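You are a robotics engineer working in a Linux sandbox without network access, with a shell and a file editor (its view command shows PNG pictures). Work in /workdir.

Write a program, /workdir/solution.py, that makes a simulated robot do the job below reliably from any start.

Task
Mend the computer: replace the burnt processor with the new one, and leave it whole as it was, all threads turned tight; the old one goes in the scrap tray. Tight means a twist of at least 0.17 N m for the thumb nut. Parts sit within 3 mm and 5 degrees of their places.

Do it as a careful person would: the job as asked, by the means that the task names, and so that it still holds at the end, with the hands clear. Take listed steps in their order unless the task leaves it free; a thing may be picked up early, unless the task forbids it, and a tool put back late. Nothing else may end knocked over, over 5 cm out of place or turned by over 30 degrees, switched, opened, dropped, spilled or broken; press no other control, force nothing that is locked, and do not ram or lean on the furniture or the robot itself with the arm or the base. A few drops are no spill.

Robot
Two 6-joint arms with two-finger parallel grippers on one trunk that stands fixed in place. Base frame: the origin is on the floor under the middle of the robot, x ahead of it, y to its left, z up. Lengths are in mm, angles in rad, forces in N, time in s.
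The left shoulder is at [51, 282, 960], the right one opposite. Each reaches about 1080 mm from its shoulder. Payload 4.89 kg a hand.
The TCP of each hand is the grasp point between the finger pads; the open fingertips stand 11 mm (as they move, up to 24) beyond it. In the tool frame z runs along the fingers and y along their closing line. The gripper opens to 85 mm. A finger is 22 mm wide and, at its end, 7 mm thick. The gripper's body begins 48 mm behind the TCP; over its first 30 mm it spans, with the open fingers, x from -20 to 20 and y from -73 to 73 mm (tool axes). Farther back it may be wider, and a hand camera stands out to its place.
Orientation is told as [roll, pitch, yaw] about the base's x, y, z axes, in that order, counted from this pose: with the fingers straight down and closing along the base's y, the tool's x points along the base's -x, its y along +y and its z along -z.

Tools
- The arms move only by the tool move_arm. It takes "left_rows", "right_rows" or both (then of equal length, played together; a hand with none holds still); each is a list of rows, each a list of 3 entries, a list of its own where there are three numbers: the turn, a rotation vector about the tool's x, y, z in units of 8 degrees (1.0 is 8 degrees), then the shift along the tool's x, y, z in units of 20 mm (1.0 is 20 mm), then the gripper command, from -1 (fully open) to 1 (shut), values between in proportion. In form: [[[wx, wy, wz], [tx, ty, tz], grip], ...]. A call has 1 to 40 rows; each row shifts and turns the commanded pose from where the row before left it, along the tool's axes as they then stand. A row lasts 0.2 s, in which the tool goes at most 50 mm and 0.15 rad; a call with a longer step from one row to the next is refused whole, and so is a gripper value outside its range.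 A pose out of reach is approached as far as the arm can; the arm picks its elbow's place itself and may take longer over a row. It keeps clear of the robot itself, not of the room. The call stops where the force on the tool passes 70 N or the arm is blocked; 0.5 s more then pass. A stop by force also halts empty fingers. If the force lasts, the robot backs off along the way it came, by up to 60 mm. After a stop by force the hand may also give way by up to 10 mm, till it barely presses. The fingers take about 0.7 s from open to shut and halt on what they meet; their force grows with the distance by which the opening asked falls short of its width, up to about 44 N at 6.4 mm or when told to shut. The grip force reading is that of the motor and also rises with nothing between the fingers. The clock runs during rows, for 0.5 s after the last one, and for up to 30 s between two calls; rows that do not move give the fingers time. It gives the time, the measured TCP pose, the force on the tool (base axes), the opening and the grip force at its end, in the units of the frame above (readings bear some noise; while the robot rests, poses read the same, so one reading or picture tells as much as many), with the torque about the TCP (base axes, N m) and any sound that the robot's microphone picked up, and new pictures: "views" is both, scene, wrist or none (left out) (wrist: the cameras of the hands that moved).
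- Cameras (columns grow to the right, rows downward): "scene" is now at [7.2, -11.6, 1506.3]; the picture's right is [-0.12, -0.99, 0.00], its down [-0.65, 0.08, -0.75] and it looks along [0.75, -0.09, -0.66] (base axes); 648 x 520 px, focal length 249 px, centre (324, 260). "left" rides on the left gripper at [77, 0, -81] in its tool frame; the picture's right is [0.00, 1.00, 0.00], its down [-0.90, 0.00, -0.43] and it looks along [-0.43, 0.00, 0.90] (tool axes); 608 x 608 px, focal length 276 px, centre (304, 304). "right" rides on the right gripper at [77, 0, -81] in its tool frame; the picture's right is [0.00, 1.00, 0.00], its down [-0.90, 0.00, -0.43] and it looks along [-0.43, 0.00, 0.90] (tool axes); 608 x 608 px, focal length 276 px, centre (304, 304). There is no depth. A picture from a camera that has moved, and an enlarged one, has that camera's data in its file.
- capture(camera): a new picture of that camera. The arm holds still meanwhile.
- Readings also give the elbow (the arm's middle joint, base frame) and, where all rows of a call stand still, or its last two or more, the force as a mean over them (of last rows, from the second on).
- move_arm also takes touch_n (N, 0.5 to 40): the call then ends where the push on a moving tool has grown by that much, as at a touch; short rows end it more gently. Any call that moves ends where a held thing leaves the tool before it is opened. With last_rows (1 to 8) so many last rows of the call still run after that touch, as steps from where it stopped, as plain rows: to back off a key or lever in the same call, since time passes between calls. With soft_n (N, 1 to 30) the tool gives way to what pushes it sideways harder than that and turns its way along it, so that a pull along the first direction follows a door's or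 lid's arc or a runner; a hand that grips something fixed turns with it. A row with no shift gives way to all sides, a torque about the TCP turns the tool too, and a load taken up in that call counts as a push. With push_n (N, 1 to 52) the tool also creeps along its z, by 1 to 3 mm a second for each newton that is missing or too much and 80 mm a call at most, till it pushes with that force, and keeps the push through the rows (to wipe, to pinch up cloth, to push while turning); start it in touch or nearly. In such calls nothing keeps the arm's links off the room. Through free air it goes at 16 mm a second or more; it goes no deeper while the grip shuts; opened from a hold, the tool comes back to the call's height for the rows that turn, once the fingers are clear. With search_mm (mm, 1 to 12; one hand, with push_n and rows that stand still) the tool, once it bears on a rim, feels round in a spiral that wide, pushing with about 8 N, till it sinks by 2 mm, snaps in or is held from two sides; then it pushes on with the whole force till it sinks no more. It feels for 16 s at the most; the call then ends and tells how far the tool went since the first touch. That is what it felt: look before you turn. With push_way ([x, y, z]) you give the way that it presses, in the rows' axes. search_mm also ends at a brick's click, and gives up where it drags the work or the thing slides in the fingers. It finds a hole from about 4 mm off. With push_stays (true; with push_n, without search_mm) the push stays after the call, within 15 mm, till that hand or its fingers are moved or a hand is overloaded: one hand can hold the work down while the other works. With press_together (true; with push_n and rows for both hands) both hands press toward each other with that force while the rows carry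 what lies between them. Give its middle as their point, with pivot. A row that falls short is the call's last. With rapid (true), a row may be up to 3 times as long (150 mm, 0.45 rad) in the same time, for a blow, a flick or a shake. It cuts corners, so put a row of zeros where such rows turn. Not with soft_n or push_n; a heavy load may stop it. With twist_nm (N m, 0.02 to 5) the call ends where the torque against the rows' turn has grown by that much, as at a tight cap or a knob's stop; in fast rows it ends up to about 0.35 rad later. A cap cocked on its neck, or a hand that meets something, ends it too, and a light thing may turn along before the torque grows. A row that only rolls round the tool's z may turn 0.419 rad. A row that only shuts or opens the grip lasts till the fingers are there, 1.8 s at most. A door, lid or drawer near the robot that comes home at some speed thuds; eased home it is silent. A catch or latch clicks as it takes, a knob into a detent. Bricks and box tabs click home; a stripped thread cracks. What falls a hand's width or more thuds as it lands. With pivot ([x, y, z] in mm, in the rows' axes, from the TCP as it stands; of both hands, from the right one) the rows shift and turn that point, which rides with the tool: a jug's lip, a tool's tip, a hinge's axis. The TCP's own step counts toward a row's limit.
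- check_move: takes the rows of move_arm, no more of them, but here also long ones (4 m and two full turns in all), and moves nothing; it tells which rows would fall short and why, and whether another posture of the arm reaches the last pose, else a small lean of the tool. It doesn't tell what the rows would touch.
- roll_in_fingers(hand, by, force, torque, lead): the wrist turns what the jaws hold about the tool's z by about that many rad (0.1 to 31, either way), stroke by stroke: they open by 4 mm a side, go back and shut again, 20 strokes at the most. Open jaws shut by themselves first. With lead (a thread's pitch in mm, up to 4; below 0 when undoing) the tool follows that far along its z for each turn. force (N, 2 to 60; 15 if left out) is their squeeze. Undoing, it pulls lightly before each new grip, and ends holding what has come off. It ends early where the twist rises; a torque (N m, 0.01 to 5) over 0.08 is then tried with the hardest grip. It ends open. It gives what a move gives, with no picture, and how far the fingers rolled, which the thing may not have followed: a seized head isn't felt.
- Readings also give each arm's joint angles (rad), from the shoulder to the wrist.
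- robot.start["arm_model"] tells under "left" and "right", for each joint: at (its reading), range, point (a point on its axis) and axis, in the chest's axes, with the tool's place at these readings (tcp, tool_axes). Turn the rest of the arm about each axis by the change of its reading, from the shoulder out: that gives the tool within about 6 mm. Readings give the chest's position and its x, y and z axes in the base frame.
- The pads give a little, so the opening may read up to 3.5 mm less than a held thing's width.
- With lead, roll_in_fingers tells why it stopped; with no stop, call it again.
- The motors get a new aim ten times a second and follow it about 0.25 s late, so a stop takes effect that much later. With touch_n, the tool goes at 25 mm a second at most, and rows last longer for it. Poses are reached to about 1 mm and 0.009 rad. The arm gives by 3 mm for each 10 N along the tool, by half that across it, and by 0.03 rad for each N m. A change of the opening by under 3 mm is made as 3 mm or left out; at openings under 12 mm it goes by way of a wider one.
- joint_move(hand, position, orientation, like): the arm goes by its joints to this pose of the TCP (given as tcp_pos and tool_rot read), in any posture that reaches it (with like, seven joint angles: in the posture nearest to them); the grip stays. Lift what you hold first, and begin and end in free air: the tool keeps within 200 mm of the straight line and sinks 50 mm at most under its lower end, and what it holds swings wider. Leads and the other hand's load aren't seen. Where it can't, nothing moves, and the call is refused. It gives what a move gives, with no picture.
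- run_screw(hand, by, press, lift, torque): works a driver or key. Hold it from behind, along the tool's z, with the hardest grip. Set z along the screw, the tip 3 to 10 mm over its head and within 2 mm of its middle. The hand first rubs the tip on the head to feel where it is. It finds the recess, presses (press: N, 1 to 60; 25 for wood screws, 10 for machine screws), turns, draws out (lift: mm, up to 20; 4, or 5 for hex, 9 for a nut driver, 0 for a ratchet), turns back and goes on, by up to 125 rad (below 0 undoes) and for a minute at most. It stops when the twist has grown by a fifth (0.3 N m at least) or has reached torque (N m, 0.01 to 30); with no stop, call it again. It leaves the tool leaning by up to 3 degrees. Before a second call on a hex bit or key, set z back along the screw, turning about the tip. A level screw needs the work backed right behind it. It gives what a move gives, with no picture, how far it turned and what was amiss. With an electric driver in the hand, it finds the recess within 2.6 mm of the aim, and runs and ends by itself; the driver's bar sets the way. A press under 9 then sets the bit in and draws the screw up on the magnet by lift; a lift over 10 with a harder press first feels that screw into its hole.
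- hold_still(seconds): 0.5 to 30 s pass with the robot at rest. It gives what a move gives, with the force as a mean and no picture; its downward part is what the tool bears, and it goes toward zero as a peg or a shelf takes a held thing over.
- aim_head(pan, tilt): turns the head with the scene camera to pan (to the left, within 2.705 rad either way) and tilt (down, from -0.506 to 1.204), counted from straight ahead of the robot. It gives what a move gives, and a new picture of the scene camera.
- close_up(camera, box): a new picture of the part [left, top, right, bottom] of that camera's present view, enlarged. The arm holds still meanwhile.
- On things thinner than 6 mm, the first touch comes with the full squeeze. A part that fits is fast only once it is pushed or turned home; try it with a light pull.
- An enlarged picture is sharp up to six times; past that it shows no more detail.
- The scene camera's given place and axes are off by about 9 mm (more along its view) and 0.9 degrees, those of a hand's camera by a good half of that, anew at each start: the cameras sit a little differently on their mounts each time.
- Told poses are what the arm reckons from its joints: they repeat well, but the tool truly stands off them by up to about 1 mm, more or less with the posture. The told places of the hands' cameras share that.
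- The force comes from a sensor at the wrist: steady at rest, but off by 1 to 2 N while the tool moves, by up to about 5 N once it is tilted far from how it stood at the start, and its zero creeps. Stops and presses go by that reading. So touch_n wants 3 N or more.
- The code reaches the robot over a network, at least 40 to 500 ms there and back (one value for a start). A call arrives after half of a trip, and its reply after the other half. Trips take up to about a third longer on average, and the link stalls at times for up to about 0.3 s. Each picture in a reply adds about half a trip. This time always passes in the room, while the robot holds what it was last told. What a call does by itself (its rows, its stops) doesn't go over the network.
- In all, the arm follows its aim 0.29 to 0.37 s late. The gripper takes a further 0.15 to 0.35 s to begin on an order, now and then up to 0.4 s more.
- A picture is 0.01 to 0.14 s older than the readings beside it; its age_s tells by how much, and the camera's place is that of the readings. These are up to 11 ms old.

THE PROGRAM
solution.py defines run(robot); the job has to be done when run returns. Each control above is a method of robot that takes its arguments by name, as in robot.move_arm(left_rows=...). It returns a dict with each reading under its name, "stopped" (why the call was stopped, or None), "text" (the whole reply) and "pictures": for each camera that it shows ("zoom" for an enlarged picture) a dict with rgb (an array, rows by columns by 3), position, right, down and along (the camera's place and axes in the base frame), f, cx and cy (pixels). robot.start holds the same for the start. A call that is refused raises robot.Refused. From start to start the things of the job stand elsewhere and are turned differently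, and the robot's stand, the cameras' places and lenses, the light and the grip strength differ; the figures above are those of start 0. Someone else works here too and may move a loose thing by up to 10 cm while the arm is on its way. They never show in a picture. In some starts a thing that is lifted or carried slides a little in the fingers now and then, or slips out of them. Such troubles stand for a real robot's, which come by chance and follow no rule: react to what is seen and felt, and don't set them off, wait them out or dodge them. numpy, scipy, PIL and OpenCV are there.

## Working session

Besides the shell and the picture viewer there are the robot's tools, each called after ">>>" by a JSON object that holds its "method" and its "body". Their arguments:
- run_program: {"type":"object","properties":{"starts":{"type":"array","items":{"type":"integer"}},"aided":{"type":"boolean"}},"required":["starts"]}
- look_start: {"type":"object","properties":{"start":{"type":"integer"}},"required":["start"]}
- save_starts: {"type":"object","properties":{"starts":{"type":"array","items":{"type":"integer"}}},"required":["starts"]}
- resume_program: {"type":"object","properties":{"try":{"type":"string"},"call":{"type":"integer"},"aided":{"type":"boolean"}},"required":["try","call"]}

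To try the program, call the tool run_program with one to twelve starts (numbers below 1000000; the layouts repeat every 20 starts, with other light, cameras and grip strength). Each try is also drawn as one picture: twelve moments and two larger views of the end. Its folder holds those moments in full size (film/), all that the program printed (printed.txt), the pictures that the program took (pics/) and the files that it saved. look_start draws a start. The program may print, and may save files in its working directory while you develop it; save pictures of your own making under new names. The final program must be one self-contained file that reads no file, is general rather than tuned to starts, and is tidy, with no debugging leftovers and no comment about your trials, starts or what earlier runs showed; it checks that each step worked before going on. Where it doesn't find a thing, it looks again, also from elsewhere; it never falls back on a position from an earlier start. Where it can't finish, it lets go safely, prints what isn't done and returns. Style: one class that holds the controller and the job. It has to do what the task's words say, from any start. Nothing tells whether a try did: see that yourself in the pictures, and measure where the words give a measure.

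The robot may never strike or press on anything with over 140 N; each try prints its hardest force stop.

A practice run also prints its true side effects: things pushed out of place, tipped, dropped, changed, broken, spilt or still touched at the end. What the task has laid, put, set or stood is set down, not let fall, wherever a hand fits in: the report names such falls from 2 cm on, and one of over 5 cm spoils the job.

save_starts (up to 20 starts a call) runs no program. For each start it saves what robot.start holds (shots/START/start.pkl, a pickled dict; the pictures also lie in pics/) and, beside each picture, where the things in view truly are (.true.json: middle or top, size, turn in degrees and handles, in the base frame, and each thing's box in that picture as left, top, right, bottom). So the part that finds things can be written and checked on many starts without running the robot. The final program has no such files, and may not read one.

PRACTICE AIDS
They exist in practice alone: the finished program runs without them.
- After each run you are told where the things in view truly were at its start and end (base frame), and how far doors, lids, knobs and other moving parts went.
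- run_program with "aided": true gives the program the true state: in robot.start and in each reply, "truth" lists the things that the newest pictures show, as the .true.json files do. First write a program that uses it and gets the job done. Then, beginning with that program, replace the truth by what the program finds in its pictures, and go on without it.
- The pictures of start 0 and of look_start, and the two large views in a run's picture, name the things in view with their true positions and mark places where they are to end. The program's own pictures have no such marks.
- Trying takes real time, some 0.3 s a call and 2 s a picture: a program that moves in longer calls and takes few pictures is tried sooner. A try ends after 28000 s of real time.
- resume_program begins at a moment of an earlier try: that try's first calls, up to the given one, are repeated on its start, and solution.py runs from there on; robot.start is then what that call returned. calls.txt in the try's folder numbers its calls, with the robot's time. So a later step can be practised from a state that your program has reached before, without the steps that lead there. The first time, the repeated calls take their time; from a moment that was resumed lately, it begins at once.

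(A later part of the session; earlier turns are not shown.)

```bash
cd /workdir; sed -n 820,1210p dev/main.py; cat dev/hook.py; cat dev/rl.py; cat dev/mk.sh
```

```text
        return goals

    def tray_places(self):
        """Goals in the tray; the farther off it stands, the more the hand has to lean."""
        return [(100 * abs(lean) + 10 * abs(np.cos(yaw)),
                 self.tray.pose @ flat((0, 0, TRAY_FLOOR + 20 * abs(np.sin(lean))), yaw) @ frame(turn=(lean, 0, 0)))
                for yaw in np.arange(4) * np.pi / 2 for lean in np.linspace(-0.6, 0.6, 13)]

    def seat_places(self, thing):
        yaws = np.arange(8) * np.pi / 4 if thing.kind is NUT else [0]
        return [(0, self.seat @ thing.home @ flat(yaw=yaw)) for yaw in yaws]

    def is_seated(self, thing, tolerance=1.0):
        """Whether the thing was last seen in its place in the computer; tolerance is for its height."""
        if thing.home is None:
            return False
        pose = inv(self.seat @ thing.home) @ thing.pose
        return (norm(pose[:2, 3]) < 2.0 and (thing.kind is NUT or abs(yaw_of(pose)) < 0.05)
                and abs(carried(pose, self.underside(thing.kind))[:, 2]).max() < tolerance)

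    def is_on_stud(self, thing):
        return thing.kind is NUT and self.is_seated(thing, NUT.entry - 2)

    def grip(self, thing, hand, grasp, winding=None):
        """Close the fingers on the thing after a last look at it; gives whether they have it."""
        kind = thing.kind
        width = 2 * kind.size[0]

        def grasping():
            pose = thing.pose @ grasp
            return pose if winding is None else self.wound(hand, pose, winding)

        self.use(hand)
        self.opening[hand] = width + 11
        hover = kind.size[2] - kind.tip + 10
        if not self.travel(raised(grasping(), hover + 4)):
            return False
        self.settle(raised(grasping(), hover))
        if not self.confirm(thing, self.close_up(kind, thing.pose, 6)):
            return False
        self.line(raised(grasping(), hover - 3))
        if self.lower(grasping()) > 2.0:
            return False
        self.fingers(0)
        if not width - 4 < self.gap() < width + 2:
            self.fingers(width + 11)
            return False
        self.hold = inv(self.where()) @ thing.pose
        self.hold[1, 3] = 0
        self.load, thing.view = thing, None
        return True

    def let_go(self):
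        self.load.pose = self.where() @ self.hold
        self.load = None

    def release(self):
        width = 2 * self.load.kind.size[0]
        self.let_go()
        self.fingers(width + 10)

    def pick(self, thing, hand, grasp):
        """Take the thing up, off its thread or out of its guides; gives whether it is held."""
        threaded = self.is_on_stud(thing)
        if not self.grip(thing, hand, grasp, -WRIST_RANGE if threaded else None):
            return False
        stop = threaded and not self.unscrew()
        if not stop:
            guided = self.is_on_board(thing.pose)
            height = max(thing.kind.level + thing.kind.entry - thing.pose[2, 3], 0) * guided + 6
            stop = self.line(raised(self.aimed(), height), 4, touch_n=18)
        if stop and self.load:
            self.release()
        return self.load is not None

    def check_hold(self):
        """See how the load sits in the fingers now; gives whether it could be made out."""
        kind, hand = self.load.kind, self.where()
        before = hand @ self.hold
        view = self.close_up(kind, before, 10)
        pad = flat((0, 0, 6 - self.fingertips(self.gap())))
        slid = [hand @ pad @ frame((0, 0, drop), (0, pitch, 0)) @ inv(pad) @ self.hold
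                for drop in np.arange(-12, 3, 2.0) for pitch in np.arange(-0.6, 0.61, 0.06)]
        starts = [before] + [pose for _, pose in self.match(view, kind, slid, 12, 0.6)[:3]]
        fits = [self.fit([view], kind, pose, ALL_AXES) for pose in starts]
        pose, support = max(fits, key=lambda pair: pair[1])
        if fits[0][1] > support - 0.08:
            pose, support = fits[0]
        change = inv(before) @ pose
        if abs(carried(change, self.underside(kind))[:, 2]).max() < 1.6:
            pose, support = self.fit([view], kind, before @ flat((*change[:2, 3], 0), yaw_of(change)))
        if support > 0.5:
            self.hold = inv(hand) @ pose
        return support > 0.5

    def hover(self, goal, height):
        """Bring the load over a goal and see how it is held; gives whether it is still there."""
        for _ in range(3):
            before = self.hold
            if not self.travel(raised(goal, height + 4) @ inv(before)):
                return False
            self.settle(raised(goal, height) @ inv(before))
            if self.load is None or not self.check_hold():
                return False
            if abs(twist_of(inv(before) @ self.hold) * (1, 1, 1, 40, 40, 40)).max() < 2:
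                break
        return True

    def touch_down(self, goal):
        """Lower the load till it bears; gives how far over the goal that is."""
        pose = goal @ inv(self.hold)
        self.line(raised(pose, self.aimed()[2, 3] - pose[2, 3] - 2.5))
        return self.lower(raised(pose, -4), 7.0 if self.load is self.cooler else 4.5) - 4

    def put_aside(self):
        """Set the load down on a free place of the mat."""
        thing = self.load
        goals = self.free_places(thing)
        for _ in range(3):
            choice = self.best_goal(self.hand, self.hold, goals)
            if choice is None:
                break
            goal = choice[1]
            self.hover(goal, 14)
            if self.load is None:
                return False
            left = self.touch_down(goal)
            if self.load is None:
                return False
            if left < 5:
                self.release()
                return True
            goals = [option for option in goals if norm((option[1] - goal)[:2, 3]) > 40]
        raise RuntimeError('there is no free place for the %s' % thing.name)

    def insert(self):
        """Lower the load into its place in the computer; gives whether it got there."""
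        thing = self.load
        kind = thing.kind
        goal = self.seat @ thing.home
        if kind is NUT:
            goal = self.wound(self.hand, goal @ inv(self.hold), WRIST_RANGE) @ self.hold
        depth = 7.5 if kind is NUT else 3.0 if kind is CHIP else 1.6
        for shift in ((0, 0), (0, 0), (1, 0), (0, 1), (-1, 0), (0, -1)):
            if not self.hover(goal, kind.entry + 7):
                return False
            hand = inv(self.hold)
            narrow = kind in (NUT, CHIP)
            if norm(lean_of(hand)) > (0.08 if narrow else 0.3) or (narrow and abs(self.hold[0, 3]) > 1.5):
                return False
            left = self.touch_down(flat((*shift, 0)) @ goal)
            if self.load is None:
                return False
            if -2.5 < left < depth:
                return True
            self.line(raised(self.aimed(), kind.entry + 7 - left), 4, touch_n=18)
            if self.load is None:
                return False
        return False

    # ---------------------------------------------------------------- threads

    def comes_free(self):
        """Pull lightly at the nut in the fingers; gives whether it follows."""
        start = self.aimed()
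        stop = self.line(raised(start, 5), 1.3, touch_n=6)
        if stop:
            self.line(start)
        return not stop

    def regrip(self, winding, rise):
        nut, hold = self.load, self.hold
        self.release()
        self.line(raised(self.aimed(), rise))
        self.wind(winding)
        self.fingers(0)
        self.load, self.hold = nut, flat((0, 0, hold[2, 3]))
        if self.gap() < 2 * NUT.size[0] - 4:
            self.let_go()

    def unscrew(self):
        """Turn the nut in the fingers off its stud, stroke by stroke; gives whether it came off."""
        for _ in range(12):
            self.wind(WRIST_RANGE)
            if self.load is None:
                break
            if (self.where() @ self.hold)[2, 3] > NUT.level + 3.5 and self.comes_free():
                return True
            if self.load:
                self.regrip(-WRIST_RANGE, PITCH * WRIST_RANGE / np.pi)
            if self.load is None:
                break
        return False

    def run_down(self):
        """Turn the nut in the fingers down its stud till it bears, and let go of it."""
        engaged = False
        for _ in range(12):
            if not engaged:
                self.line(raised(self.aimed(), -1.2))
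            if self.wind(-WRIST_RANGE, twist_nm=0.1) or self.load is None:
                break
            if not engaged and self.comes_free():
                self.wind(WRIST_RANGE)
                self.lower(raised(self.aimed(), -8))
            elif self.load:
                self.regrip(WRIST_RANGE, -PITCH * WRIST_RANGE / np.pi * engaged)
                engaged = True
            if self.load is None:
                break
        if self.load:
            self.release()

    def twist_tight(self):
        """Turn the nut in the fingers on in small steps; gives the highest twist that it bore."""
        nut = self.load
        self.release()
        self.state = self.robot.hold_still(seconds=0.5)
        zero = self.state[self.hand + '_wrist_torque'][2]
        self.fingers(0)
        highest = 0.0
        for _ in range(70):
            self.roll(-0.06)
            twist = self.state[self.hand + '_wrist_torque'][2] - zero
            highest = max(highest, twist)
            if twist >= TWIST or twist < highest - 0.09:
                break
        self.fingers(2 * nut.kind.size[0] + 10)
        return highest

    # ---------------------------------------------------------------- the job

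    def survey(self):
        for hand in SIDES:
            self.hand = hand
            self.withdraw()
        self.base = dict.fromkeys(SIDES, inv(self.find_mat()))
        for hand in ('right', 'left'):
            self.calibrate(hand)
        self.locate(self.board)
        self.seat = self.board.pose
        for thing, y in zip(self.things[2:], (0, 0, 0, 0, 0, STUD, -STUD)):
            thing.home = flat((0, y, thing.kind.level))
            if thing is not self.new:
                thing.pose = self.seat @ thing.home
        self.locate(self.new)
        self.locate(self.tray)

    def measure_seat(self):
        """Take the socket's place from two close views; gives whether it was made out."""
        socket = SimpleNamespace(name='socket', kind=SOCKET, pose=None, view=None)
        if not (self.inspect(socket, self.seat) and self.inspect(socket, socket.pose, 0)):
            return False
        quarters, clarity = self.yellow_corner(socket.view, socket.pose, [(-31, 32, 16), (-30, 33, 16), (-32, 31, 16)])
        if quarters != 0 or clarity < 0.04:
            return False
        self.seat = flat((*socket.pose[:2, 3], 0), yaw_of(socket.pose))
        return True

    def follow_board(self):
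        """Look whether the mainboard still lies where it did, and take the seat along if not."""
        before = self.board.pose
        self.locate(self.board)
        motion = self.board.pose @ inv(before)
        if norm((motion @ self.seat - self.seat)[:2, 3]) > 1.0 or abs(yaw_of(motion)) > 0.015:
            for thing in self.things[2:]:
                if thing.pose is not None and self.is_seated(thing, 60):
                    thing.pose = motion @ thing.pose
            self.seat = motion @ self.seat
        else:
            self.board.pose = before

    def shift_aside(self, thing):
        plan = self.plan(thing, self.free_places(thing))
        if plan is None:
            raise RuntimeError('the %s is out of reach' % thing.name)
        return self.pick(thing, *plan) and self.put_aside()

    def take_off(self, thing):
        for attempt in range(TRIES):
            if attempt % 3 == 2:
                self.follow_board()
            self.locate(thing)
            if not self.is_on_board(thing.pose, thing.kind.size[1]) or self.shift_aside(thing):
                return
        raise RuntimeError('the %s could not be taken off' % thing.name)

    def scrap(self):
        chip = self.burnt
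        for _ in range(TRIES):
            self.locate(chip)
            if not self.is_on_board(chip.pose):
                self.locate(self.tray)
            place = carried(inv(self.tray.pose), chip.pose[:3, 3])
            if (abs(place[:2]) < TRAY.size[:2] - 15).all() and place[2] < TRAY_FLOOR + 6:
                return
            plan = self.plan(chip, self.tray_places())
            if plan is None:
                self.shift_aside(chip)
            elif self.pick(chip, *plan):
                self.into_tray()
        raise RuntimeError('the burnt processor could not be put in the tray')

    def into_tray(self):
        for _ in range(3):
            self.locate(self.tray)
            choice = self.load and self.best_goal(self.hand, self.hold, self.tray_places())
            if not choice:
                break
            self.hover(choice[1], TRAY.size[2] + 8)
            if self.load and self.confirm(self.tray, self.close_up(TRAY, self.tray.pose, 6)):
                if self.touch_down(choice[1]) < 10 and self.load:
                    self.release()
                    return
        if self.load:
            self.put_aside()

    def fit_in(self, thing):
        resumed = False
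        for attempt in range(TRIES + 1):
            if attempt % 3 == 2:
                self.follow_board()
            self.locate(thing)
            if self.is_seated(thing):
                return
            plan = self.plan(thing, self.seat_places(thing), square=True)
            if plan and self.is_on_stud(thing) and not resumed:
                resumed = self.grip(thing, *plan, WRIST_RANGE)
                if resumed:
                    self.run_down()
            elif plan is None or norm(lean_of(thing.pose)) > 0.1:
                self.shift_aside(thing)
            elif self.pick(thing, *plan):
                if self.insert():
                    self.run_down() if thing.kind is NUT else self.release()
                    thing.view = self.close_up(thing.kind, thing.pose, 6)
                elif self.load:
                    self.put_aside()
        raise RuntimeError('the %s could not be put in its place' % thing.name)

    def tighten(self, nut):
        for _ in range(TRIES // 2):
            if not self.is_seated(nut):
                self.fit_in(nut)
            plan = self.plan(nut, self.seat_places(nut), square=True)
            if plan and nut.view and self.grip(nut, *plan, 2.2) and self.twist_tight() > 1.25 * TIGHT:
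                return
            self.locate(nut)
        raise RuntimeError('the %s could not be turned tight' % nut.name)

    def fit_processor(self):
        if not self.measure_seat():
            self.follow_board()
            if not self.measure_seat():
                raise RuntimeError('the socket and its yellow mark could not be made out')
        self.fit_in(self.new)

    def clear(self):
        """Set down what is still held, and take the hand away."""
        try:
            if self.load:
                self.put_aside()
        except (RuntimeError, self.robot.Refused):
            if self.load:
                self.lower(raised(self.aimed(), -(self.where() @ self.hold)[2, 3] - 12))
            if self.load:
                self.release()
        self.withdraw()

    def run(self):
        stack = [self.cooler, self.fan, self.bar] + self.nuts
        steps = ([('find the computer, the new processor and the tray', self.survey, ())]
                 + [('take off the ' + thing.name, self.take_off, (thing,)) for thing in stack[::-1]]
                 + [('scrap the burnt processor', self.scrap, ()),
                    ('fit the new processor', self.fit_processor, ())]
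                 + [('put back the ' + thing.name, self.fit_in, (thing,)) for thing in stack]
                 + [('tighten the ' + nut.name, self.tighten, (nut,)) for nut in self.nuts])
        try:
            while steps:
                _, action, arguments = steps[0]
                action(*arguments)
                print('Done:', steps.pop(0)[0])
        except (RuntimeError, self.robot.Refused) as trouble:
            print('Stopped, as %s.' % trouble)
            print('Not done:', '; '.join(step[0] for step in steps))
        self.clear()


def run(robot):
    Job(robot).run()


# ---- development wrapper
import builtins, json as _json, time as _time, traceback as _tb
_log = open('log.txt', 'w'); _views = open('views.jsonl', 'w'); _S = SimpleNamespace(n=0, depth=0, truth=[], org=None, t=0, w0=_time.time())
def print(*a):
    builtins.print(' ' * _S.depth + '##', *a, file=_log, flush=True)
    if not str(a[0]).startswith('Done'): builtins.print(*a)
def _w(*a): builtins.print(' ' * _S.depth + ' '.join(map(str, a)), file=_log, flush=True)
def _f(x):
    if isinstance(x, np.ndarray) and x.shape == (4, 4):
        l = np.degrees(lean_of(x)); return '[%.1f %.1f %.1f y%.1f l%.1f,%.1f]' % (*x[:3, 3], np.degrees(yaw_of(x)), l[0], l[1])
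    if isinstance(x, SimpleNamespace): return getattr(x, 'name', 'v%s' % getattr(x, 'n', ''))
    if isinstance(x, (float, np.floating)): return '%.2f' % x
    if isinstance(x, (tuple, list)): return '(' + ','.join(map(_f, x)) + ')' if len(x) < 5 else '(..%d)' % len(x)
    if isinstance(x, np.ndarray): return str(np.round(x, 1).tolist())
    return str(x)
_TN = {'mainboard': 'mainboard', 'scrap tray': 'scrap tray', 'new processor': 'new proc', 'burnt processor': 'burnt', 'cooler': 'copper', 'fan': 'fan', 'clamp bar': 'bar', 'first nut': 'nut', 'second nut': 'nut'}
def _tr(thing, pose=None):
    pose = thing.pose if pose is None else pose
    c = [t for t in _S.truth if _TN.get(thing.name, '??') in t['name'] and 'centre' in t]
    if not c or _S.org is None or pose is None: return ''
    t = min(c, key=lambda t: norm(np.array(t['centre']) - _S.org - pose[:3, 3]))
    return 'TRUE[%.1f %.1f %.0f..%.0f y%.0f t%s]' % (*(np.array(t['centre']) - _S.org)[:2], *(np.array(t['foot_top_z']) - 749), t['yaw'] + 90, t['tilt'])
class _Proxy:
    def __init__(s, r):
        s._r = r; s.start = r.start; s.Refused = r.Refused
        for t in r.start.get('truth', []):
            if 'work board' in t['name']: _S.org = np.array([t['centre'][0] + 0.4, t['centre'][1], 749])
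    def __getattr__(s, name):
        def call(**k):
            _S.n += 1
            r = getattr(s._r, name)(**k)
            if r.get('pictures'): _S.truth = r.get('truth') or []
            _S.t = r.get('t', _S.t)
            if name == 'move_arm':
                h = 'left' if 'left_rows' in k else 'right'
                _w('.%d t%.0f %s n%d %s p%s r%s F%s Tz%s o%s %s' % (_S.n, _S.t, h[0], len(k[h + '_rows']), {a: b for a, b in k.items() if 'rows' not in a} or '', r[h + '_tcp_pos'], r[h + '_tool_rot'], r[h + '_ft_force'], r[h + '_wrist_torque'][2], r[h + '_opening'], (r['stopped'] or '')[11:90]))
                for x in r['text'].split('\n'):
                    if not x.startswith(('left_', 'right_', 't:', 'chest', 'head pan', 'stopped', 'stops so', 'truth')) and 'joints allow' not in x: _w('!! ' + x[:200])
            return r
        return call
def _wrap(name):
    f = getattr(Job, name)
    def g(self, *a, **k):
        quiet = name in ('refine', 'has_colours', 'plan', 'yellow_corner', 'fix_on_grid', 'capture', 'close_up', 'check_hold', 'confirm', 'find_mat', 'lower')
        if not quiet: _w('>', name, *map(_f, a))
        _S.depth += 1
        try: r = f(self, *a, **k)
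        finally: _S.depth -= 1
        extra = ''
        if name in ('capture', 'close_up'):
            r.n = _S.n
            _views.write(_json.dumps(dict(n=_S.n, what=name, hand=self.hand, kind=a[0].name if a else None, guess=a[1].tolist() if a else None, pose=r.pose.tolist(), f=r.f, centre=r.centre.tolist(), where=self.where().tolist(), load=self.load and self.load.name, truth=_S.truth, org=None if _S.org is None else _S.org.tolist(), caller=_tb.extract_stack()[-2].name)) + '\n'); _views.flush()
        if name in ('inspect', 'confirm'): extra = _f(a[0].pose) + _tr(a[0])
        if name == 'check_hold' and self.load: extra = 'hold ' + _f(self.hold) + ' at ' + _f(self.where() @ self.hold) + _tr(self.load, self.where() @ self.hold)
        if name == 'grip' and r: extra = 'hold ' + _f(self.hold)
        if name == 'calibrate': extra = 'base ' + _f(self.base[a[0]]) + ' mount ' + _f(self.mount[a[0]][:3, 3])
        if name == 'fix_on_grid': extra = _f(twist_of(inv(self.where() @ self.mount[self.hand]) @ a[0].pose) * (1, 1, 1, 200, 200, 200))
        if name == 'refine': extra = _f([v for v in a[0]])
        if name == 'lower': extra = 'at ' + _f(self.where()) + ' goal ' + _f(a[0])
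        if name == 'measure_seat': extra = _f(self.seat)
        if name == 'has_colours' and r: return r
        _w('<', name, _f(r), extra)
        return r
    setattr(Job, name, g)
for _n in 'find_mat calibrate fix_on_grid capture close_up refine has_colours yellow_corner inspect confirm scan locate plan grip pick check_hold hover touch_down lower put_aside insert unscrew run_down twist_tight measure_seat follow_board into_tray'.split():
    if hasattr(Job, _n): _wrap(_n)
def run(robot):
    try: Job(_Proxy(robot)).run()
    except Exception:
        _w(_tb.format_exc()); builtins.print(_tb.format_exc()[-600:])
    _w('END t', _S.t, 'wall', _time.time() - _S.w0)
import sys,time,json,glob,pickle,os; sys.path.insert(0,'/workdir/dev')
import numpy as np, cv2
from PIL import Image
import main as M
from types import SimpleNamespace as NS
from numpy.linalg import inv,norm
np.set_printoptions(suppress=True,linewidth=200)
J=M.Job.__new__(M.Job)
KIND={k.name:k for k in(M.NUT,M.BAR,M.FAN,M.COOLER,M.CHIP,M.TRAY,M.SOCKET,M.BOARD)}
def recs(run): 
    out=[json.loads(l) for l in open(f'/workdir/runs/{run}/views.jsonl')]
    fs=sorted(glob.glob(f'/workdir/runs/{run}/pics/*.png'),key=lambda f:int(os.path.basename(f).split('_')[0]))[-len(out):]
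    for r,f in zip(out,fs): r['run']=run; r['file']=f
    return out
def pfile(r): return r['file']
def view(r):
    return NS(rgb=np.array(Image.open(pfile(r)).convert('RGB'),np.float32),pose=np.array(r['pose']),f=r['f'],centre=np.array(r['centre']),n=r['n'],r=r)
def rec(run,n): return [r for r in recs(run) if r['n']==n][0]
def tw(p): l=np.degrees(M.lean_of(p)); return np.round(np.r_[p[:3,3],l[:2],np.degrees(M.yaw_of(p))],2)
def draw(v,k,pose):
    im=np.ascontiguousarray(v.rgb.astype(np.uint8)); t=J.trace(v,k,pose,0.6); m=J.misses(t,pose)
    for u in J.pixels(v,M.carried(pose,J.outline(v,k,pose)[0])): cv2.circle(im,tuple(np.round((u-.5)*16).astype(int).tolist()),16,(255,0,255),-1,cv2.LINE_AA,4)
    for u in t.spots[abs(m)<.35]: cv2.circle(im,tuple(np.round((u-.5)*16).astype(int).tolist()),20,(0,255,255),-1,cv2.LINE_AA,4)
    return im
def sheet(ims,cols=4,w=470,labels=None):
    ims=[cv2.resize(np.asarray(i,np.uint8),(w,w),interpolation=cv2.INTER_AREA) for i in ims]
    for i,l in zip(ims,labels or []): cv2.putText(i,str(l),(4,16),0,0.5,(255,255,0),1,cv2.LINE_AA)
    cols=min(cols,len(ims))
    while len(ims)%cols: ims.append(0*ims[0])
    Image.fromarray(np.vstack([np.hstack(ims[i:i+cols]) for i in range(0,len(ims),cols)])).save('/tmp/m.png')
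cat /workdir/dev/main.py /workdir/dev/hook.py > /workdir/solution.py; cd /tmp && python3 -m py_compile /workdir/solution.py && echo built
```

```bash
cd /workdir; grep -nE '^\s*(##|> locate|< locate|< inspect|< grip|< pick|< insert|< put_aside|< check_hold|< twist_tight|< measure_seat|END|!!)' runs/011_start0/log.txt | cut -c1-220 | sed -n 60,200p
```

```text
464:  < inspect True [100.4 -189.6 0.0 y0.1 l0.0,0.0]
465: < locate None 
471:  < check_hold True hold [0.7 0.1 -21.4 y89.6 l0.0,0.0] at [101.5 -189.5 34.1 y90.2 l0.3,-0.0]
484:> locate burnt processor
490: < inspect True [99.8 -189.4 3.4 y90.4 l0.0,0.0]
491:< locate None 
492:> locate scrap tray
499: < inspect True [100.4 -189.6 0.0 y0.1 l0.0,0.0]
500:< locate None 
501:## Done: scrap the burnt processor
507: < inspect True [-59.6 -0.1 0.0 y0.0 l0.0,0.0]
514: < inspect True [-59.6 0.5 0.6 y0.1 l1.3,-0.0]
516:< measure_seat True [-59.6 0.5 0.0 y0.1 l0.0,0.0]
517:> locate new processor
526: < inspect True [89.9 169.6 9.1 y-0.0 l0.0,0.0]
527:< locate None 
544: < grip True hold [-1.8 0.0 -26.7 y-0.4 l-0.0,17.0]
546:< pick True 
555:  < check_hold True hold [-3.4 0.3 -23.1 y-0.1 l-3.2,17.5] at [-57.4 -229.6 17.3 y-0.1 l-3.1,0.2]
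560:  < check_hold True hold [-3.4 0.3 -23.1 y-0.1 l-3.2,17.5] at [-55.7 -229.6 14.2 y-0.1 l-0.4,-0.1]
569:< put_aside True 
570:> locate new processor
577: < inspect True [-51.9 -228.6 0.0 y1.2 l0.0,0.0]
578:< locate None 
593: < grip False 
594:< pick False 
596: > locate mainboard
604:  < inspect True [-59.6 -0.2 0.0 y-0.0 l0.0,0.0]
605: < locate None 
607:> locate new processor
615: < inspect True [-51.8 -228.2 -0.8 y1.2 l2.3,-1.0]
616:< locate None 
631: < grip False 
632:< pick False 
633:> locate new processor
642: < inspect True [-51.7 -228.2 0.0 y1.1 l0.0,0.0]
643:< locate None 
658: < grip False 
659:< pick False 
660:> locate new processor
669: < inspect True [-51.9 -228.2 0.0 y1.0 l0.0,0.0]
670:< locate None 
685: < grip False 
686:< pick False 
688: > locate mainboard
696:  < inspect True [-59.7 -0.2 0.0 y-0.0 l0.0,0.0]
697: < locate None 
699:> locate new processor
707: < inspect True [-52.1 -228.1 0.0 y1.1 l0.0,0.0]
708:< locate None 
723: < grip False 
724:< pick False 
725:> locate new processor
734: < inspect True [-52.2 -228.2 0.0 y1.3 l0.0,0.0]
735:< locate None 
749: < grip True hold [-0.5 0.0 -25.3 y-90.2 l0.1,0.2]
751:< pick True 
757:  ## The new processor has slipped out of the fingers.
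759:< insert False 
760:> locate new processor
780: < inspect False [-59.7 1.1 39.5 y0.2 l0.1,0.1]
781: ## The new processor is not where it was; looking for it.
789:   !! heard: thud
801:  < inspect False [-59.7 1.1 39.5 y0.2 l0.1,0.1]
810:  < inspect False [-59.7 1.1 39.5 y0.2 l0.1,0.1]
821:  < inspect False [-59.7 1.1 39.5 y0.2 l0.1,0.1]
836:  < inspect False [-59.7 1.1 39.5 y0.2 l0.1,0.1]
841:  < inspect False [-59.7 1.1 39.5 y0.2 l0.1,0.1]
854:  < inspect False [-59.7 1.1 39.5 y0.2 l0.1,0.1]
866:  < inspect False [-59.7 1.1 39.5 y0.2 l0.1,0.1]
878:  < inspect False [-59.7 1.1 39.5 y0.2 l0.1,0.1]
890:  < inspect False [-59.7 1.1 39.5 y0.2 l0.1,0.1]
914:  < inspect False [-59.7 1.1 39.5 y0.2 l0.1,0.1]
936:  < inspect False [-59.7 1.1 39.5 y0.2 l0.1,0.1]
947:  < inspect False [-59.7 1.1 39.5 y0.2 l0.1,0.1]
958:  < inspect False [-59.7 1.1 39.5 y0.2 l0.1,0.1]
970:  < inspect False [-59.7 1.1 39.5 y0.2 l0.1,0.1]
989:  < inspect False [-59.7 1.1 39.5 y0.2 l0.1,0.1]
1006:  < inspect False [-59.7 1.1 39.5 y0.2 l0.1,0.1]
1018:  < inspect False [-59.7 1.1 39.5 y0.2 l0.1,0.1]
1045:  < inspect False [-59.7 1.1 39.5 y0.2 l0.1,0.1]
1057:  < inspect False [-59.7 1.1 39.5 y0.2 l0.1,0.1]
1086:  < inspect False [-59.7 1.1 39.5 y0.2 l0.1,0.1]
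1098:  < inspect False [-59.7 1.1 39.5 y0.2 l0.1,0.1]
1122:  < inspect True [127.7 -255.2 16.9 y-2.0 l-13.2,-10.1]
1124:< locate None 
1141: < grip False 
1142:< pick False 
1144: > locate mainboard
1152:  < inspect True [-59.7 -0.1 0.0 y-0.0 l0.0,0.0]
1153: < locate None 
1155:> locate new processor
1170: < inspect False [126.6 -255.5 18.8 y-2.4 l-14.2,-9.4]
1171: ## The new processor is not where it was; looking for it.
1191:  < inspect False [126.6 -255.5 18.8 y-2.4 l-14.2,-9.4]
1207:  < inspect False [126.6 -255.5 18.8 y-2.4 l-14.2,-9.4]
1228:  < inspect True [127.1 -255.3 17.0 y-2.4 l-13.1,-10.7]
1230:< locate None 
1247: < grip False 
1248:< pick False 
1249:## Stopped, as the new processor could not be put in its place.
1250:## Not done: fit the new processor; put back the cooler; put back the fan; put back the clamp bar; put back the first nut; put back the second nut; tighten the first nut; tighten the second nut
1253:END t 790.1 wall 1321.568368434906
```

```bash
cd /workdir; sed -n 517,800p runs/011_start0/log.txt | cut -c1-230
```

```text
> locate new processor
 > inspect new processor [92.4 171.6 4.4 y0.5 l2.3,1.0]
  .255 t438 r n16  p[539.0, -429.6, 1029.7] r[0.002, -0.002, -0.002] F[-0.2, -0.4, -0.3] Tz-0.04 o49.6 
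  .256 t443 l n18  p[886.3, 107.6, 862.6] r[-0.179, 0.082, 1.578] F[-0.8, -0.1, -0.6] Tz0.0 o85.1 
  < close_up v257 
  < refine ([90.7 169.5 5.9 y0.0 l1.0,-2.3],1.00) (v257)
  < yellow_corner (0,0.46) 
   < refine ([89.9 169.6 9.1 y-0.0 l0.0,0.0],0.70) (v257,v44)
  < confirm True [89.9 169.6 9.1 y-0.0 l0.0,0.0]
 < inspect True [89.9 169.6 9.1 y-0.0 l0.0,0.0]
< locate None 
< plan None 
< plan (right,[-6.9 0.0 24.4 y0.0 l0.0,-17.2]) 
> pick new processor right [-6.9 0.0 24.4 y0.0 l0.0,-17.2]
 > grip new processor right [-6.9 0.0 24.4 y0.0 l0.0,-17.2] None
  .258 t448 l n18  p[539.5, 431.0, 1028.0] r[-0.006, -0.01, 0.002] F[-0.1, -0.5, -0.2] Tz0.0 o85.1 
  .259 t453 r n23  p[896.4, 49.6, 816.2] r[-0.005, -0.293, 0.0] F[0.2, -0.2, 0.3] Tz-0.01 o49.6 
  .260 t454 r n3 {'touch_n': 6} p[896.5, 48.9, 801.3] r[-0.003, -0.295, 0.0] F[0.2, -0.7, 0.4] Tz0.02 o49.6 
  .261 t455 r n1  p[896.3, 50.0, 802.4] r[-0.004, -0.304, 0.0] F[0.2, -0.6, 0.0] Tz0.01 o49.6 
  .262 t456 r n1  p[897.3, 48.8, 799.7] r[-0.003, -0.297, 0.008] F[0.3, -0.3, 0.1] Tz-0.01 o49.6 
  < close_up v263 
   < refine ([89.9 169.9 9.6 y0.0 l0.0,0.0],0.58) (v257,v263)
  < confirm True [89.9 169.9 9.6 y0.0 l0.0,0.0]
  .264 t457 r n1  p[897.3, 49.7, 796.8] r[-0.003, -0.295, 0.009] F[0.1, -0.2, 0.3] Tz-0.01 o49.6 
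   .265 t459 r n6 {'touch_n': 4.0} p[897.6, 49.6, 782.4] r[-0.003, -0.296, 0.009] F[-0.1, -0.4, 0.0] Tz0.0 o49.6 
  < lower 0.57 at [83.9 169.6 34.6 y0.5 l0.0,-17.0] goal [83.0 169.9 34.0 y0.0 l0.0,-17.2]
  .266 t461 r n1  p[897.5, 49.5, 783.5] r[-0.001, -0.296, 0.009] F[0.4, -1.2, 2.5] Tz0.01 o36.4 
 < grip True hold [-1.8 0.0 -26.7 y-0.4 l-0.0,17.0]
 .267 t462 r n2 {'touch_n': 18} p[897.3, 49.4, 788.2] r[-0.003, -0.295, 0.009] F[0.0, -0.2, -0.8] Tz-0.03 o36.4 
< pick True 
> put_aside
 > hover [-55.0 -230.0 0.0 y0.1 l0.0,0.0] 14
  .268 t463 r n2  p[897.4, 49.6, 819.6] r[-0.003, -0.297, 0.009] F[-0.1, -0.7, -0.9] Tz-0.01 o36.4 
  .269 t467 r n16  p[755.0, -351.1, 819.8] r[0.002, -0.29, 0.009] F[0.1, -0.1, -0.5] Tz-0.03 o36.4 
  .270 t469 r n6 {'touch_n': 6} p[755.1, -350.8, 793.4] r[0.0, -0.291, 0.009] F[-0.1, -0.3, -0.2] Tz0.0 o36.4 
  .271 t470 r n1  p[753.0, -350.7, 792.3] r[0.0, -0.299, 0.018] F[-0.1, -0.5, -0.4] Tz0.0 o36.4 
  .272 t471 r n1  p[752.8, -350.0, 788.9] r[0.0, -0.3, 0.009] F[0.4, -0.5, -0.4] Tz0.02 o36.4 
   < close_up v273 
  < check_hold True hold [-3.4 0.3 -23.1 y-0.1 l-3.2,17.5] at [-57.4 -229.6 17.3 y-0.1 l-3.1,0.2]
  .274 t472 r n1  p[754.3, -351.2, 790.0] r[0.058, -0.306, -0.009] F[-0.2, -0.2, -0.4] Tz-0.03 o36.4 
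  .275 t473 r n1  p[755.7, -352.3, 788.9] r[0.059, -0.305, -0.009] F[-0.2, -0.2, -0.3] Tz-0.02 o36.4 
  .276 t474 r n1  p[754.4, -351.1, 785.7] r[0.049, -0.305, -0.007] F[-0.1, -0.6, -0.2] Tz-0.01 o36.4 
   < close_up v277 
  < check_hold True hold [-3.4 0.3 -23.1 y-0.1 l-3.2,17.5] at [-55.7 -229.6 14.2 y-0.1 l-0.4,-0.1]
 < hover True 
 > touch_down [-55.0 -230.0 0.0 y0.1 l0.0,0.0]
  .278 t475 r n1  p[754.7, -351.1, 783.2] r[0.049, -0.305, -0.007] F[-0.1, -0.6, -0.4] Tz0.01 o36.4 
   .279 t477 r n7 {'touch_n': 4.5} p[754.7, -351.1, 775.4] r[0.049, -0.305, -0.007] F[0.0, -0.5, 0.9] Tz0.0 o36.4 row 6 (right hand): the force on the tool changed by as much as was asked; the 
   .280 t478 r n4 {'touch_n': 4.5} p[754.7, -351.1, 775.3] r[0.049, -0.305, -0.005] F[0.3, 0.1, 1.4] Tz-0.02 o36.4 row 3 (right hand): the force on the tool changed by as much as was asked; the 
  < lower 7.76 at [-59.1 -231.1 26.8 y0.1 l2.8,-17.6] goal [-58.7 -231.6 19.0 y0.1 l3.2,-17.5]
 < touch_down 3.76 
 .281 t480 r n1  p[754.6, -351.1, 775.3] r[0.049, -0.305, -0.007] F[0.0, -0.4, 0.1] Tz-0.01 o50.1 
< put_aside True 
> locate new processor
 > inspect new processor [-55.4 -229.6 3.8 y-0.0 l-0.4,-0.1]
  .282 t481 r n2  p[754.8, -351.0, 795.8] r[0.049, -0.304, -0.007] F[-0.1, -0.5, -0.6] Tz-0.03 o50.1 
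  .283 t484 r n12  p[758.4, -299.7, 866.9] r[0.007, 0.007, 1.576] F[-0.1, -0.3, -0.7] Tz-0.03 o50.1 
  < close_up v284 
  < refine ([-51.9 -228.6 0.0 y1.2 l0.0,0.0],1.00) (v284)
  < yellow_corner (0,0.57) 
 < inspect True [-51.9 -228.6 0.0 y1.2 l0.0,0.0]
< locate None 
< plan (right,[0.0 0.0 23.8 y90.0 l0.0,0.0]) 
> pick new processor right [0.0 0.0 23.8 y90.0 l0.0,0.0]
 > grip new processor right [0.0 0.0 23.8 y90.0 l0.0,0.0] None
  .285 t486 r n4  p[761.6, -348.3, 793.3] r[0.002, 0.004, 1.594] F[-0.4, -0.1, -0.4] Tz-0.02 o50.1 
  .286 t487 r n1  p[761.7, -349.2, 794.0] r[0.002, -0.005, 1.583] F[-0.1, -0.4, -0.8] Tz-0.02 o50.1 
  .287 t488 r n1  p[762.6, -348.3, 789.2] r[0.002, 0.005, 1.592] F[-0.3, -0.4, -0.3] Tz-0.01 o50.1 
  < close_up v288 
   < refine ([-51.8 -228.4 0.0 y1.1 l0.0,0.0],1.00) (v284,v288)
  < confirm True [-51.8 -228.4 0.0 y1.1 l0.0,0.0]
  .289 t489 r n1  p[762.2, -348.6, 786.5] r[0.002, 0.004, 1.592] F[-0.1, -0.4, -0.1] Tz0.0 o50.1 
   .290 t491 r n6 {'touch_n': 4.0} p[762.2, -348.1, 771.9] r[0.002, 0.004, 1.592] F[-0.1, -0.3, 0.0] Tz-0.02 o50.1 
  < lower -0.40 at [-51.6 -228.1 23.4 y91.2 l-0.2,0.0] goal [-51.8 -228.4 23.8 y91.1 l0.0,0.0]
  .291 t493 r n1  p[762.2, -348.4, 774.4] r[0.0, 0.004, 1.593] F[-0.8, -0.3, 4.7] Tz-0.01 o32.8 
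  .292 t495 r n1  p[762.2, -348.4, 774.5] r[0.0, 0.004, 1.593] F[0.0, -0.1, -0.5] Tz-0.02 o50.7 
 < grip False 
< pick False 
> follow_board
 > locate mainboard
  > inspect mainboard [-59.5 -0.2 0.0 y0.1 l0.0,0.0]
   .293 t496 r n3  p[761.9, -348.1, 815.0] r[0.0, 0.004, 1.593] F[-0.5, -0.2, -0.9] Tz-0.02 o50.7 
   .294 t499 r n12  p[778.2, -92.0, 942.6] r[-0.002, 0.009, 1.574] F[0.0, -0.9, -0.4] Tz-0.03 o50.7 
   < close_up v295 
   < refine ([-59.7 -0.2 0.0 y-0.1 l0.0,0.0],0.88) (v295)
    < refine ([-59.6 -0.2 0.0 y-0.0 l0.0,0.0],0.85) (v295,v36)
   < confirm True [-59.6 -0.2 0.0 y-0.0 l0.0,0.0]
  < inspect True [-59.6 -0.2 0.0 y-0.0 l0.0,0.0]
 < locate None 
< follow_board None 
> locate new processor
 > inspect new processor [-51.8 -228.4 0.0 y1.1 l0.0,0.0]
  .296 t502 r n8  p[761.4, -299.2, 862.5] r[-0.002, -0.007, 1.593] F[-0.6, -0.1, -0.7] Tz-0.03 o50.7 
  < close_up v297 
  < refine ([-51.8 -228.0 0.0 y1.3 l0.0,0.0],1.00) (v297)
  < yellow_corner (0,0.59) 
   < refine ([-51.8 -228.2 -0.8 y1.2 l2.3,-1.0],0.76) (v297,v284)
  < confirm True [-51.8 -228.2 -0.8 y1.2 l2.3,-1.0]
 < inspect True [-51.8 -228.2 -0.8 y1.2 l2.3,-1.0]
< locate None 
< plan (right,[0.0 0.0 23.8 y90.0 l0.0,0.0]) 
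> pick new processor right [0.0 0.0 23.8 y90.0 l0.0,0.0]
 > grip new processor right [0.0 0.0 23.8 y90.0 l0.0,0.0] None
  .298 t504 r n4  p[761.8, -349.9, 793.2] r[-0.016, -0.035, 1.595] F[-0.5, -0.7, -0.4] Tz-0.02 o50.7 
  .299 t505 r n1  p[761.5, -348.7, 792.2] r[-0.016, -0.035, 1.595] F[-0.5, -0.2, -0.8] Tz-0.02 o50.7 
  .300 t506 r n1  p[761.6, -349.4, 789.0] r[-0.016, -0.044, 1.585] F[-0.4, -0.1, -0.5] Tz-0.03 o50.7 
  < close_up v301 
   < refine ([-51.7 -228.0 0.0 y1.3 l0.0,0.0],0.91) (v297,v301)
  < confirm True [-51.7 -228.0 0.0 y1.3 l0.0,0.0]
  .302 t507 r n1  p[762.5, -347.7, 787.3] r[0.003, -0.005, 1.587] F[0.1, -0.6, 0.1] Tz-0.02 o50.7 
   .303 t509 r n6 {'touch_n': 4.0} p[762.1, -347.8, 772.9] r[0.004, -0.002, 1.586] F[-0.4, -0.9, 0.1] Tz-0.01 o50.7 
  < lower 0.60 at [-51.7 -227.8 24.4 y90.9 l0.2,0.1] goal [-51.7 -228.0 23.8 y91.3 l0.0,0.0]
  .304 t511 r n1  p[762.3, -347.8, 774.5] r[0.0, 0.0, 1.586] F[-1.2, -0.1, 4.0] Tz0.0 o32.8 
  .305 t513 r n1  p[762.3, -347.8, 774.5] r[0.002, 0.0, 1.586] F[0.0, 0.0, -0.6] Tz0.0 o50.7 
 < grip False 
< pick False 
> locate new processor
 > inspect new processor [-51.7 -228.0 0.0 y1.3 l0.0,0.0]
  .306 t514 r n1  p[762.2, -347.6, 788.2] r[0.0, 0.0, 1.586] F[0.2, -0.2, -1.1] Tz-0.04 o50.7 
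  .307 t515 r n4  p[760.8, -299.7, 864.1] r[0.0, 0.002, 1.586] F[-0.1, 0.0, -0.9] Tz-0.03 o50.7 
  < close_up v308 
  < refine ([-51.7 -228.3 0.0 y1.0 l0.0,0.0],1.00) (v308)
  < yellow_corner (0,0.58) 
   < refine ([-51.7 -228.2 0.0 y1.1 l0.0,0.0],0.97) (v308,v297)
  < confirm True [-51.7 -228.2 0.0 y1.1 l0.0,0.0]
 < inspect True [-51.7 -228.2 0.0 y1.1 l0.0,0.0]
< locate None 
< plan (right,[0.0 0.0 23.8 y90.0 l0.0,0.0]) 
> pick new processor right [0.0 0.0 23.8 y90.0 l0.0,0.0]
 > grip new processor right [0.0 0.0 23.8 y90.0 l0.0,0.0] None
  .309 t517 r n4  p[762.9, -347.9, 793.0] r[0.005, -0.004, 1.593] F[0.0, -0.1, 0.1] Tz-0.01 o50.7 
  .310 t518 r n1  p[761.8, -347.9, 793.8] r[0.003, -0.002, 1.593] F[0.0, 0.0, -0.4] Tz-0.02 o50.7 
  .311 t519 r n1  p[761.7, -348.7, 789.8] r[0.004, 0.007, 1.585] F[-0.2, -0.2, -0.4] Tz-0.01 o50.7 
  < close_up v312 
   < refine ([-51.7 -228.1 0.0 y0.9 l0.0,0.0],0.99) (v308,v312)
  < confirm True [-51.7 -228.1 0.0 y0.9 l0.0,0.0]
  .313 t520 r n1  p[762.0, -348.8, 786.9] r[0.004, 0.007, 1.585] F[-0.2, -0.5, -0.4] Tz-0.01 o50.7 
   .314 t522 r n6 {'touch_n': 4.0} p[761.8, -348.7, 772.8] r[0.004, 0.007, 1.585] F[-0.4, -0.5, -0.3] Tz0.0 o50.7 
  < lower 0.49 at [-52.0 -228.7 24.3 y90.8 l-0.3,0.1] goal [-51.7 -228.1 23.8 y90.9 l0.0,0.0]
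  .315 t524 r n1  p[761.8, -348.7, 774.5] r[0.004, 0.007, 1.585] F[-1.8, -0.3, 5.0] Tz-0.01 o33.3 
  .316 t525 r n1  p[761.8, -348.7, 774.6] r[0.004, 0.007, 1.585] F[0.0, -0.5, -0.6] Tz-0.02 o50.7 
 < grip False 
< pick False 
> locate new processor
 > inspect new processor [-51.7 -228.1 0.0 y0.9 l0.0,0.0]
  .317 t526 r n1  p[761.9, -348.8, 788.3] r[0.004, 0.007, 1.585] F[-0.3, -0.5, -0.3] Tz-0.02 o50.7 
  .318 t528 r n4  p[761.4, -299.4, 863.8] r[0.004, 0.007, 1.585] F[-0.4, -0.5, -0.7] Tz-0.04 o50.7 
  < close_up v319 
  < refine ([-52.2 -228.1 0.0 y1.1 l0.0,0.0],1.00) (v319)
  < yellow_corner (0,0.59) 
   < refine ([-51.9 -228.2 0.0 y1.0 l0.0,0.0],0.98) (v319,v308)
  < confirm True [-51.9 -228.2 0.0 y1.0 l0.0,0.0]
 < inspect True [-51.9 -228.2 0.0 y1.0 l0.0,0.0]
< locate None 
< plan (right,[0.0 0.0 23.8 y90.0 l0.0,0.0]) 
> pick new processor right [0.0 0.0 23.8 y90.0 l0.0,0.0]
 > grip new processor right [0.0 0.0 23.8 y90.0 l0.0,0.0] None
  .320 t530 r n4  p[762.1, -348.5, 793.5] r[-0.004, -0.002, 1.586] F[-0.1, 0.1, -0.4] Tz-0.01 o50.7 
  .321 t531 r n1  p[762.2, -348.4, 793.5] r[0.005, -0.002, 1.586] F[-0.2, 0.3, -0.3] Tz-0.01 o50.7 
  .322 t532 r n1  p[762.0, -348.4, 789.5] r[-0.004, 0.007, 1.593] F[0.1, 0.0, -0.5] Tz-0.02 o50.7 
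  < close_up v323 
   < refine ([-52.1 -228.2 0.0 y1.1 l0.0,0.0],1.00) (v319,v323)
  < confirm True [-52.1 -228.2 0.0 y1.1 l0.0,0.0]
  .324 t533 r n1  p[761.9, -348.5, 786.5] r[-0.001, 0.005, 1.593] F[-0.5, 0.2, -0.4] Tz-0.02 o50.7 
   .325 t535 r n6 {'touch_n': 4.0} p[762.2, -348.5, 772.7] r[-0.001, 0.005, 1.593] F[0.1, -0.1, 0.0] Tz0.01 o50.7 
  < lower 0.40 at [-51.6 -228.5 24.2 y91.3 l-0.2,-0.1] goal [-52.1 -228.2 23.8 y91.1 l0.0,0.0]
  .326 t537 r n1  p[762.0, -348.4, 774.4] r[-0.001, 0.005, 1.593] F[-1.1, -0.5, 4.9] Tz-0.01 o32.8 
  .327 t539 r n1  p[762.0, -348.4, 774.5] r[-0.001, 0.005, 1.593] F[-0.1, 0.1, -0.8] Tz-0.02 o50.7 
 < grip False 
< pick False 
> follow_board
 > locate mainboard
  > inspect mainboard [-59.5 -0.2 0.0 y0.1 l0.0,0.0]
   .328 t540 r n3  p[761.6, -348.1, 814.5] r[-0.001, 0.005, 1.593] F[-0.1, -0.4, -0.4] Tz-0.03 o50.7 
   .329 t543 r n12  p[778.7, -91.3, 942.3] r[-0.002, 0.011, 1.576] F[0.0, -0.8, -0.7] Tz-0.01 o50.7 
   < close_up v330 
   < refine ([-59.6 -0.1 0.0 y0.0 l0.0,0.0],0.89) (v330)
    < refine ([-59.7 -0.2 0.0 y-0.0 l0.0,0.0],0.87) (v330,v295)
   < confirm True [-59.7 -0.2 0.0 y-0.0 l0.0,0.0]
  < inspect True [-59.7 -0.2 0.0 y-0.0 l0.0,0.0]
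 < locate None 
< follow_board None 
> locate new processor
 > inspect new processor [-52.1 -228.2 0.0 y1.1 l0.0,0.0]
  .331 t546 r n8  p[759.7, -299.7, 862.6] r[0.0, -0.003, 1.586] F[0.3, -0.2, -0.6] Tz-0.03 o50.7 
  < close_up v332 
  < refine ([-52.0 -228.2 0.0 y1.2 l0.0,0.0],1.00) (v332)
  < yellow_corner (0,0.58) 
   < refine ([-52.1 -228.1 0.0 y1.1 l0.0,0.0],1.00) (v332,v319)
  < confirm True [-52.1 -228.1 0.0 y1.1 l0.0,0.0]
 < inspect True [-52.1 -228.1 0.0 y1.1 l0.0,0.0]
< locate None 
< plan (right,[0.0 0.0 23.8 y90.0 l0.0,0.0]) 
> pick new processor right [0.0 0.0 23.8 y90.0 l0.0,0.0]
 > grip new processor right [0.0 0.0 23.8 y90.0 l0.0,0.0] None
  .333 t548 r n4  p[762.1, -347.2, 793.5] r[0.003, -0.004, 1.595] F[-0.1, 0.5, -0.7] Tz-0.01 o50.7 
  .334 t549 r n1  p[761.9, -349.0, 793.2] r[0.003, 0.007, 1.587] F[0.2, 0.5, -0.5] Tz-0.02 o50.7 
  .335 t550 r n1  p[761.7, -347.6, 789.9] r[0.004, -0.002, 1.595] F[-0.2, -0.7, -0.4] Tz-0.02 o50.7 
  < close_up v336 
   < refine ([-52.0 -228.0 0.0 y1.1 l0.0,0.0],0.82) (v332,v336)
  < confirm True [-52.0 -228.0 0.0 y1.1 l0.0,0.0]
  .337 t551 r n1  p[762.0, -347.9, 786.6] r[0.004, -0.002, 1.595] F[-0.3, -0.3, 0.2] Tz-0.01 o50.7 
   .338 t553 r n6 {'touch_n': 4.0} p[761.3, -347.6, 772.3] r[0.004, -0.002, 1.595] F[-0.5, 0.0, 0.0] Tz0.0 o50.7 
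  < lower -0.00 at [-52.5 -227.6 23.8 y91.4 l0.2,0.1] goal [-52.0 -228.0 23.8 y91.1 l0.0,0.0]
  .339 t555 r n1  p[761.4, -347.8, 774.7] r[0.002, -0.002, 1.595] F[-0.6, -0.2, 4.6] Tz-0.03 o32.8 
  .340 t557 r n1  p[761.4, -347.8, 774.8] r[0.002, -0.002, 1.595] F[-0.1, -0.4, -0.4] Tz-0.03 o50.7 
 < grip False 
< pick False 
> locate new processor
 > inspect new processor [-52.0 -228.0 0.0 y1.1 l0.0,0.0]
  .341 t558 r n1  p[761.1, -347.6, 788.3] r[0.0, -0.002, 1.595] F[-0.3, -0.2, -1.0] Tz-0.03 o50.7 
  .342 t559 r n4  p[759.8, -299.2, 863.9] r[0.0, 0.0, 1.595] F[-0.2, -0.2, -0.7] Tz-0.03 o50.7 
  < close_up v343 
  < refine ([-52.4 -228.3 0.0 y1.3 l0.0,0.0],1.00) (v343)
  < yellow_corner (0,0.59) 
   < refine ([-52.2 -228.2 0.0 y1.3 l0.0,0.0],1.00) (v343,v332)
  < confirm True [-52.2 -228.2 0.0 y1.3 l0.0,0.0]
 < inspect True [-52.2 -228.2 0.0 y1.3 l0.0,0.0]
< locate None 
< plan (right,[0.0 0.0 23.8 y90.0 l0.0,0.0]) 
> pick new processor right [0.0 0.0 23.8 y90.0 l0.0,0.0]
 > grip new processor right [0.0 0.0 23.8 y90.0 l0.0,0.0] None
  .344 t561 r n4  p[761.8, -348.3, 792.9] r[0.002, -0.002, 1.595] F[-0.1, 0.0, -0.6] Tz0.0 o50.7 
  .345 t562 r n1  p[761.7, -348.2, 794.1] r[0.001, 0.007, 1.586] F[0.0, -0.1, -0.5] Tz-0.02 o50.7 
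  .346 t563 r n1  p[761.7, -348.1, 789.4] r[0.002, -0.003, 1.597] F[0.2, -0.5, -0.6] Tz-0.01 o50.7 
  < close_up v347 
   < refine ([-52.6 -228.2 0.1 y1.5 l-1.7,1.5],0.95) (v343,v347)
  < confirm True [-52.6 -228.2 0.1 y1.5 l-1.7,1.5]
  .348 t564 r n1  p[762.4, -347.8, 786.2] r[0.03, 0.026, 1.601] F[0.2, -0.1, 0.0] Tz-0.01 o50.7 
   .349 t566 r n6 {'touch_n': 4.0} p[762.8, -347.1, 772.4] r[0.028, 0.026, 1.601] F[0.1, -0.4, -0.4] Tz-0.03 o50.7 
  < lower -0.03 at [-51.0 -227.1 23.9 y91.7 l-1.5,1.5] goal [-52.0 -227.5 23.9 y91.5 l-1.7,1.5]
  .350 t568 r n1  p[762.6, -347.1, 773.9] r[0.028, 0.026, 1.601] F[0.3, -0.5, 4.1] Tz-0.03 o36.4 
 < grip True hold [-0.5 0.0 -25.3 y-90.2 l0.1,0.2]
 .351 t570 r n2 {'touch_n': 18} p[761.6, -347.0, 777.7] r[0.027, 0.026, 1.601] F[-0.4, -0.4, -1.3] Tz-0.02 o36.4 
< pick True 
> insert
 > hover [-59.6 0.5 24.0 y0.1 l0.0,0.0] 11.00
  .352 t571 r n3  p[761.9, -347.1, 819.9] r[0.032, 0.028, 1.601] F[-0.1, -0.3, -1.4] Tz-0.02 o36.4 
  .353 t573 r n9  p[754.0, -118.9, 870.7] r[0.002, -0.005, 1.578] F[-0.2, 0.0, -1.0] Tz-0.03 o36.4 
  .354 t576 r n12 {'touch_n': 6} p[754.1, -118.5, 813.0] r[0.002, -0.005, 1.578] F[-0.2, -0.6, -0.8] Tz-0.01 o32.8 
  ## The new processor has slipped out of the fingers.
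 < hover False 
< insert False 
> locate new processor
 > inspect new processor [-59.7 1.1 39.5 y0.2 l0.1,0.1]
  .355 t578 r n2  p[753.8, -118.6, 846.7] r[0.003, -0.005, 1.578] F[-0.6, 0.0, -1.2] Tz-0.04 o32.8 
  .356 t579 r n4  p[753.3, -70.3, 902.3] r[0.002, 0.005, 1.578] F[-0.5, -0.1, -0.8] Tz-0.04 o32.8 
  < close_up v357 
  < refine ([-67.3 1.2 41.3 y0.0 l0.0,0.0],0.66) (v357)
  < has_colours False 
  < refine ([-56.6 1.3 40.7 y0.9 l0.9,4.9],0.69) (v357)
  < has_colours False 
  < refine ([-52.7 1.2 41.3 y0.1 l0.0,0.0],0.72) (v357)
  < has_colours False 
  < refine ([-65.3 0.8 36.1 y-10.3 l0.0,0.0],0.47) (v357)
  < refine ([-60.3 -4.3 66.2 y0.1 l-1.4,4.8],0.81) (v357)
  < has_colours False 
  < refine ([-60.3 -4.3 66.2 y0.1 l-1.4,4.8],0.83) (v357)
  < has_colours False 
  < refine ([-60.3 -4.3 66.2 y0.1 l-1.4,4.8],0.83) (v357)
  < has_colours False 
  < refine ([-62.0 -4.0 77.1 y0.1 l2.2,-2.1],0.62) (v357)
  < yellow_corner (3,0.00) 
 < inspect False [-59.7 1.1 39.5 y0.2 l0.1,0.1]
 ## The new processor is not where it was; looking for it.
 .358 t583 r n12  p[787.7, -119.2, 957.9] r[0.002, -0.003, -0.004] F[-0.3, 0.2, -1.1] Tz-0.03 o32.8 
 < capture v359 
 > scan new processor v359 [-59.7 1.1 39.5 y0.2 l0.1,0.1]
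  < has_colours False 
  < has_colours False 
  > inspect new processor [-63.3 -123.6 62.6 y-0.0 l0.0,0.0]
   .360 t585 r n12  p[785.6, -129.6, 955.8] r[0.004, 0.004, -0.094] F[0.1, 0.3, -0.2] Tz-0.02 o0.0 row 1 (right hand): the held thing left the tool; the commanded pose is now the
   !! heard: thud
   < close_up v361 
   < refine ([-63.1 -125.5 60.7 y-0.0 l0.0,0.0],0.59) (v361)
   < refine ([-63.1 -125.5 60.7 y-0.0 l0.0,0.0],0.59) (v361)
   < refine ([-63.1 -125.5 60.7 y-0.0 l0.0,0.0],0.59) (v361)
   < refine ([-64.0 -121.0 61.4 y-4.4 l0.0,0.0],0.45) (v361)
   < refine ([-63.1 -125.5 60.7 y-0.0 l0.0,0.0],0.59) (v361)
   < refine ([-68.6 -111.0 82.6 y-0.1 l0.0,0.0],0.63) (v361)
   < refine ([-68.6 -111.0 82.6 y-0.1 l0.0,0.0],0.63) (v361)
   < refine ([-65.6 -118.3 70.6 y-0.6 l-4.1,1.0],0.66) (v361)
   < has_colours False 
   < yellow_corner (1,0.01) 
```

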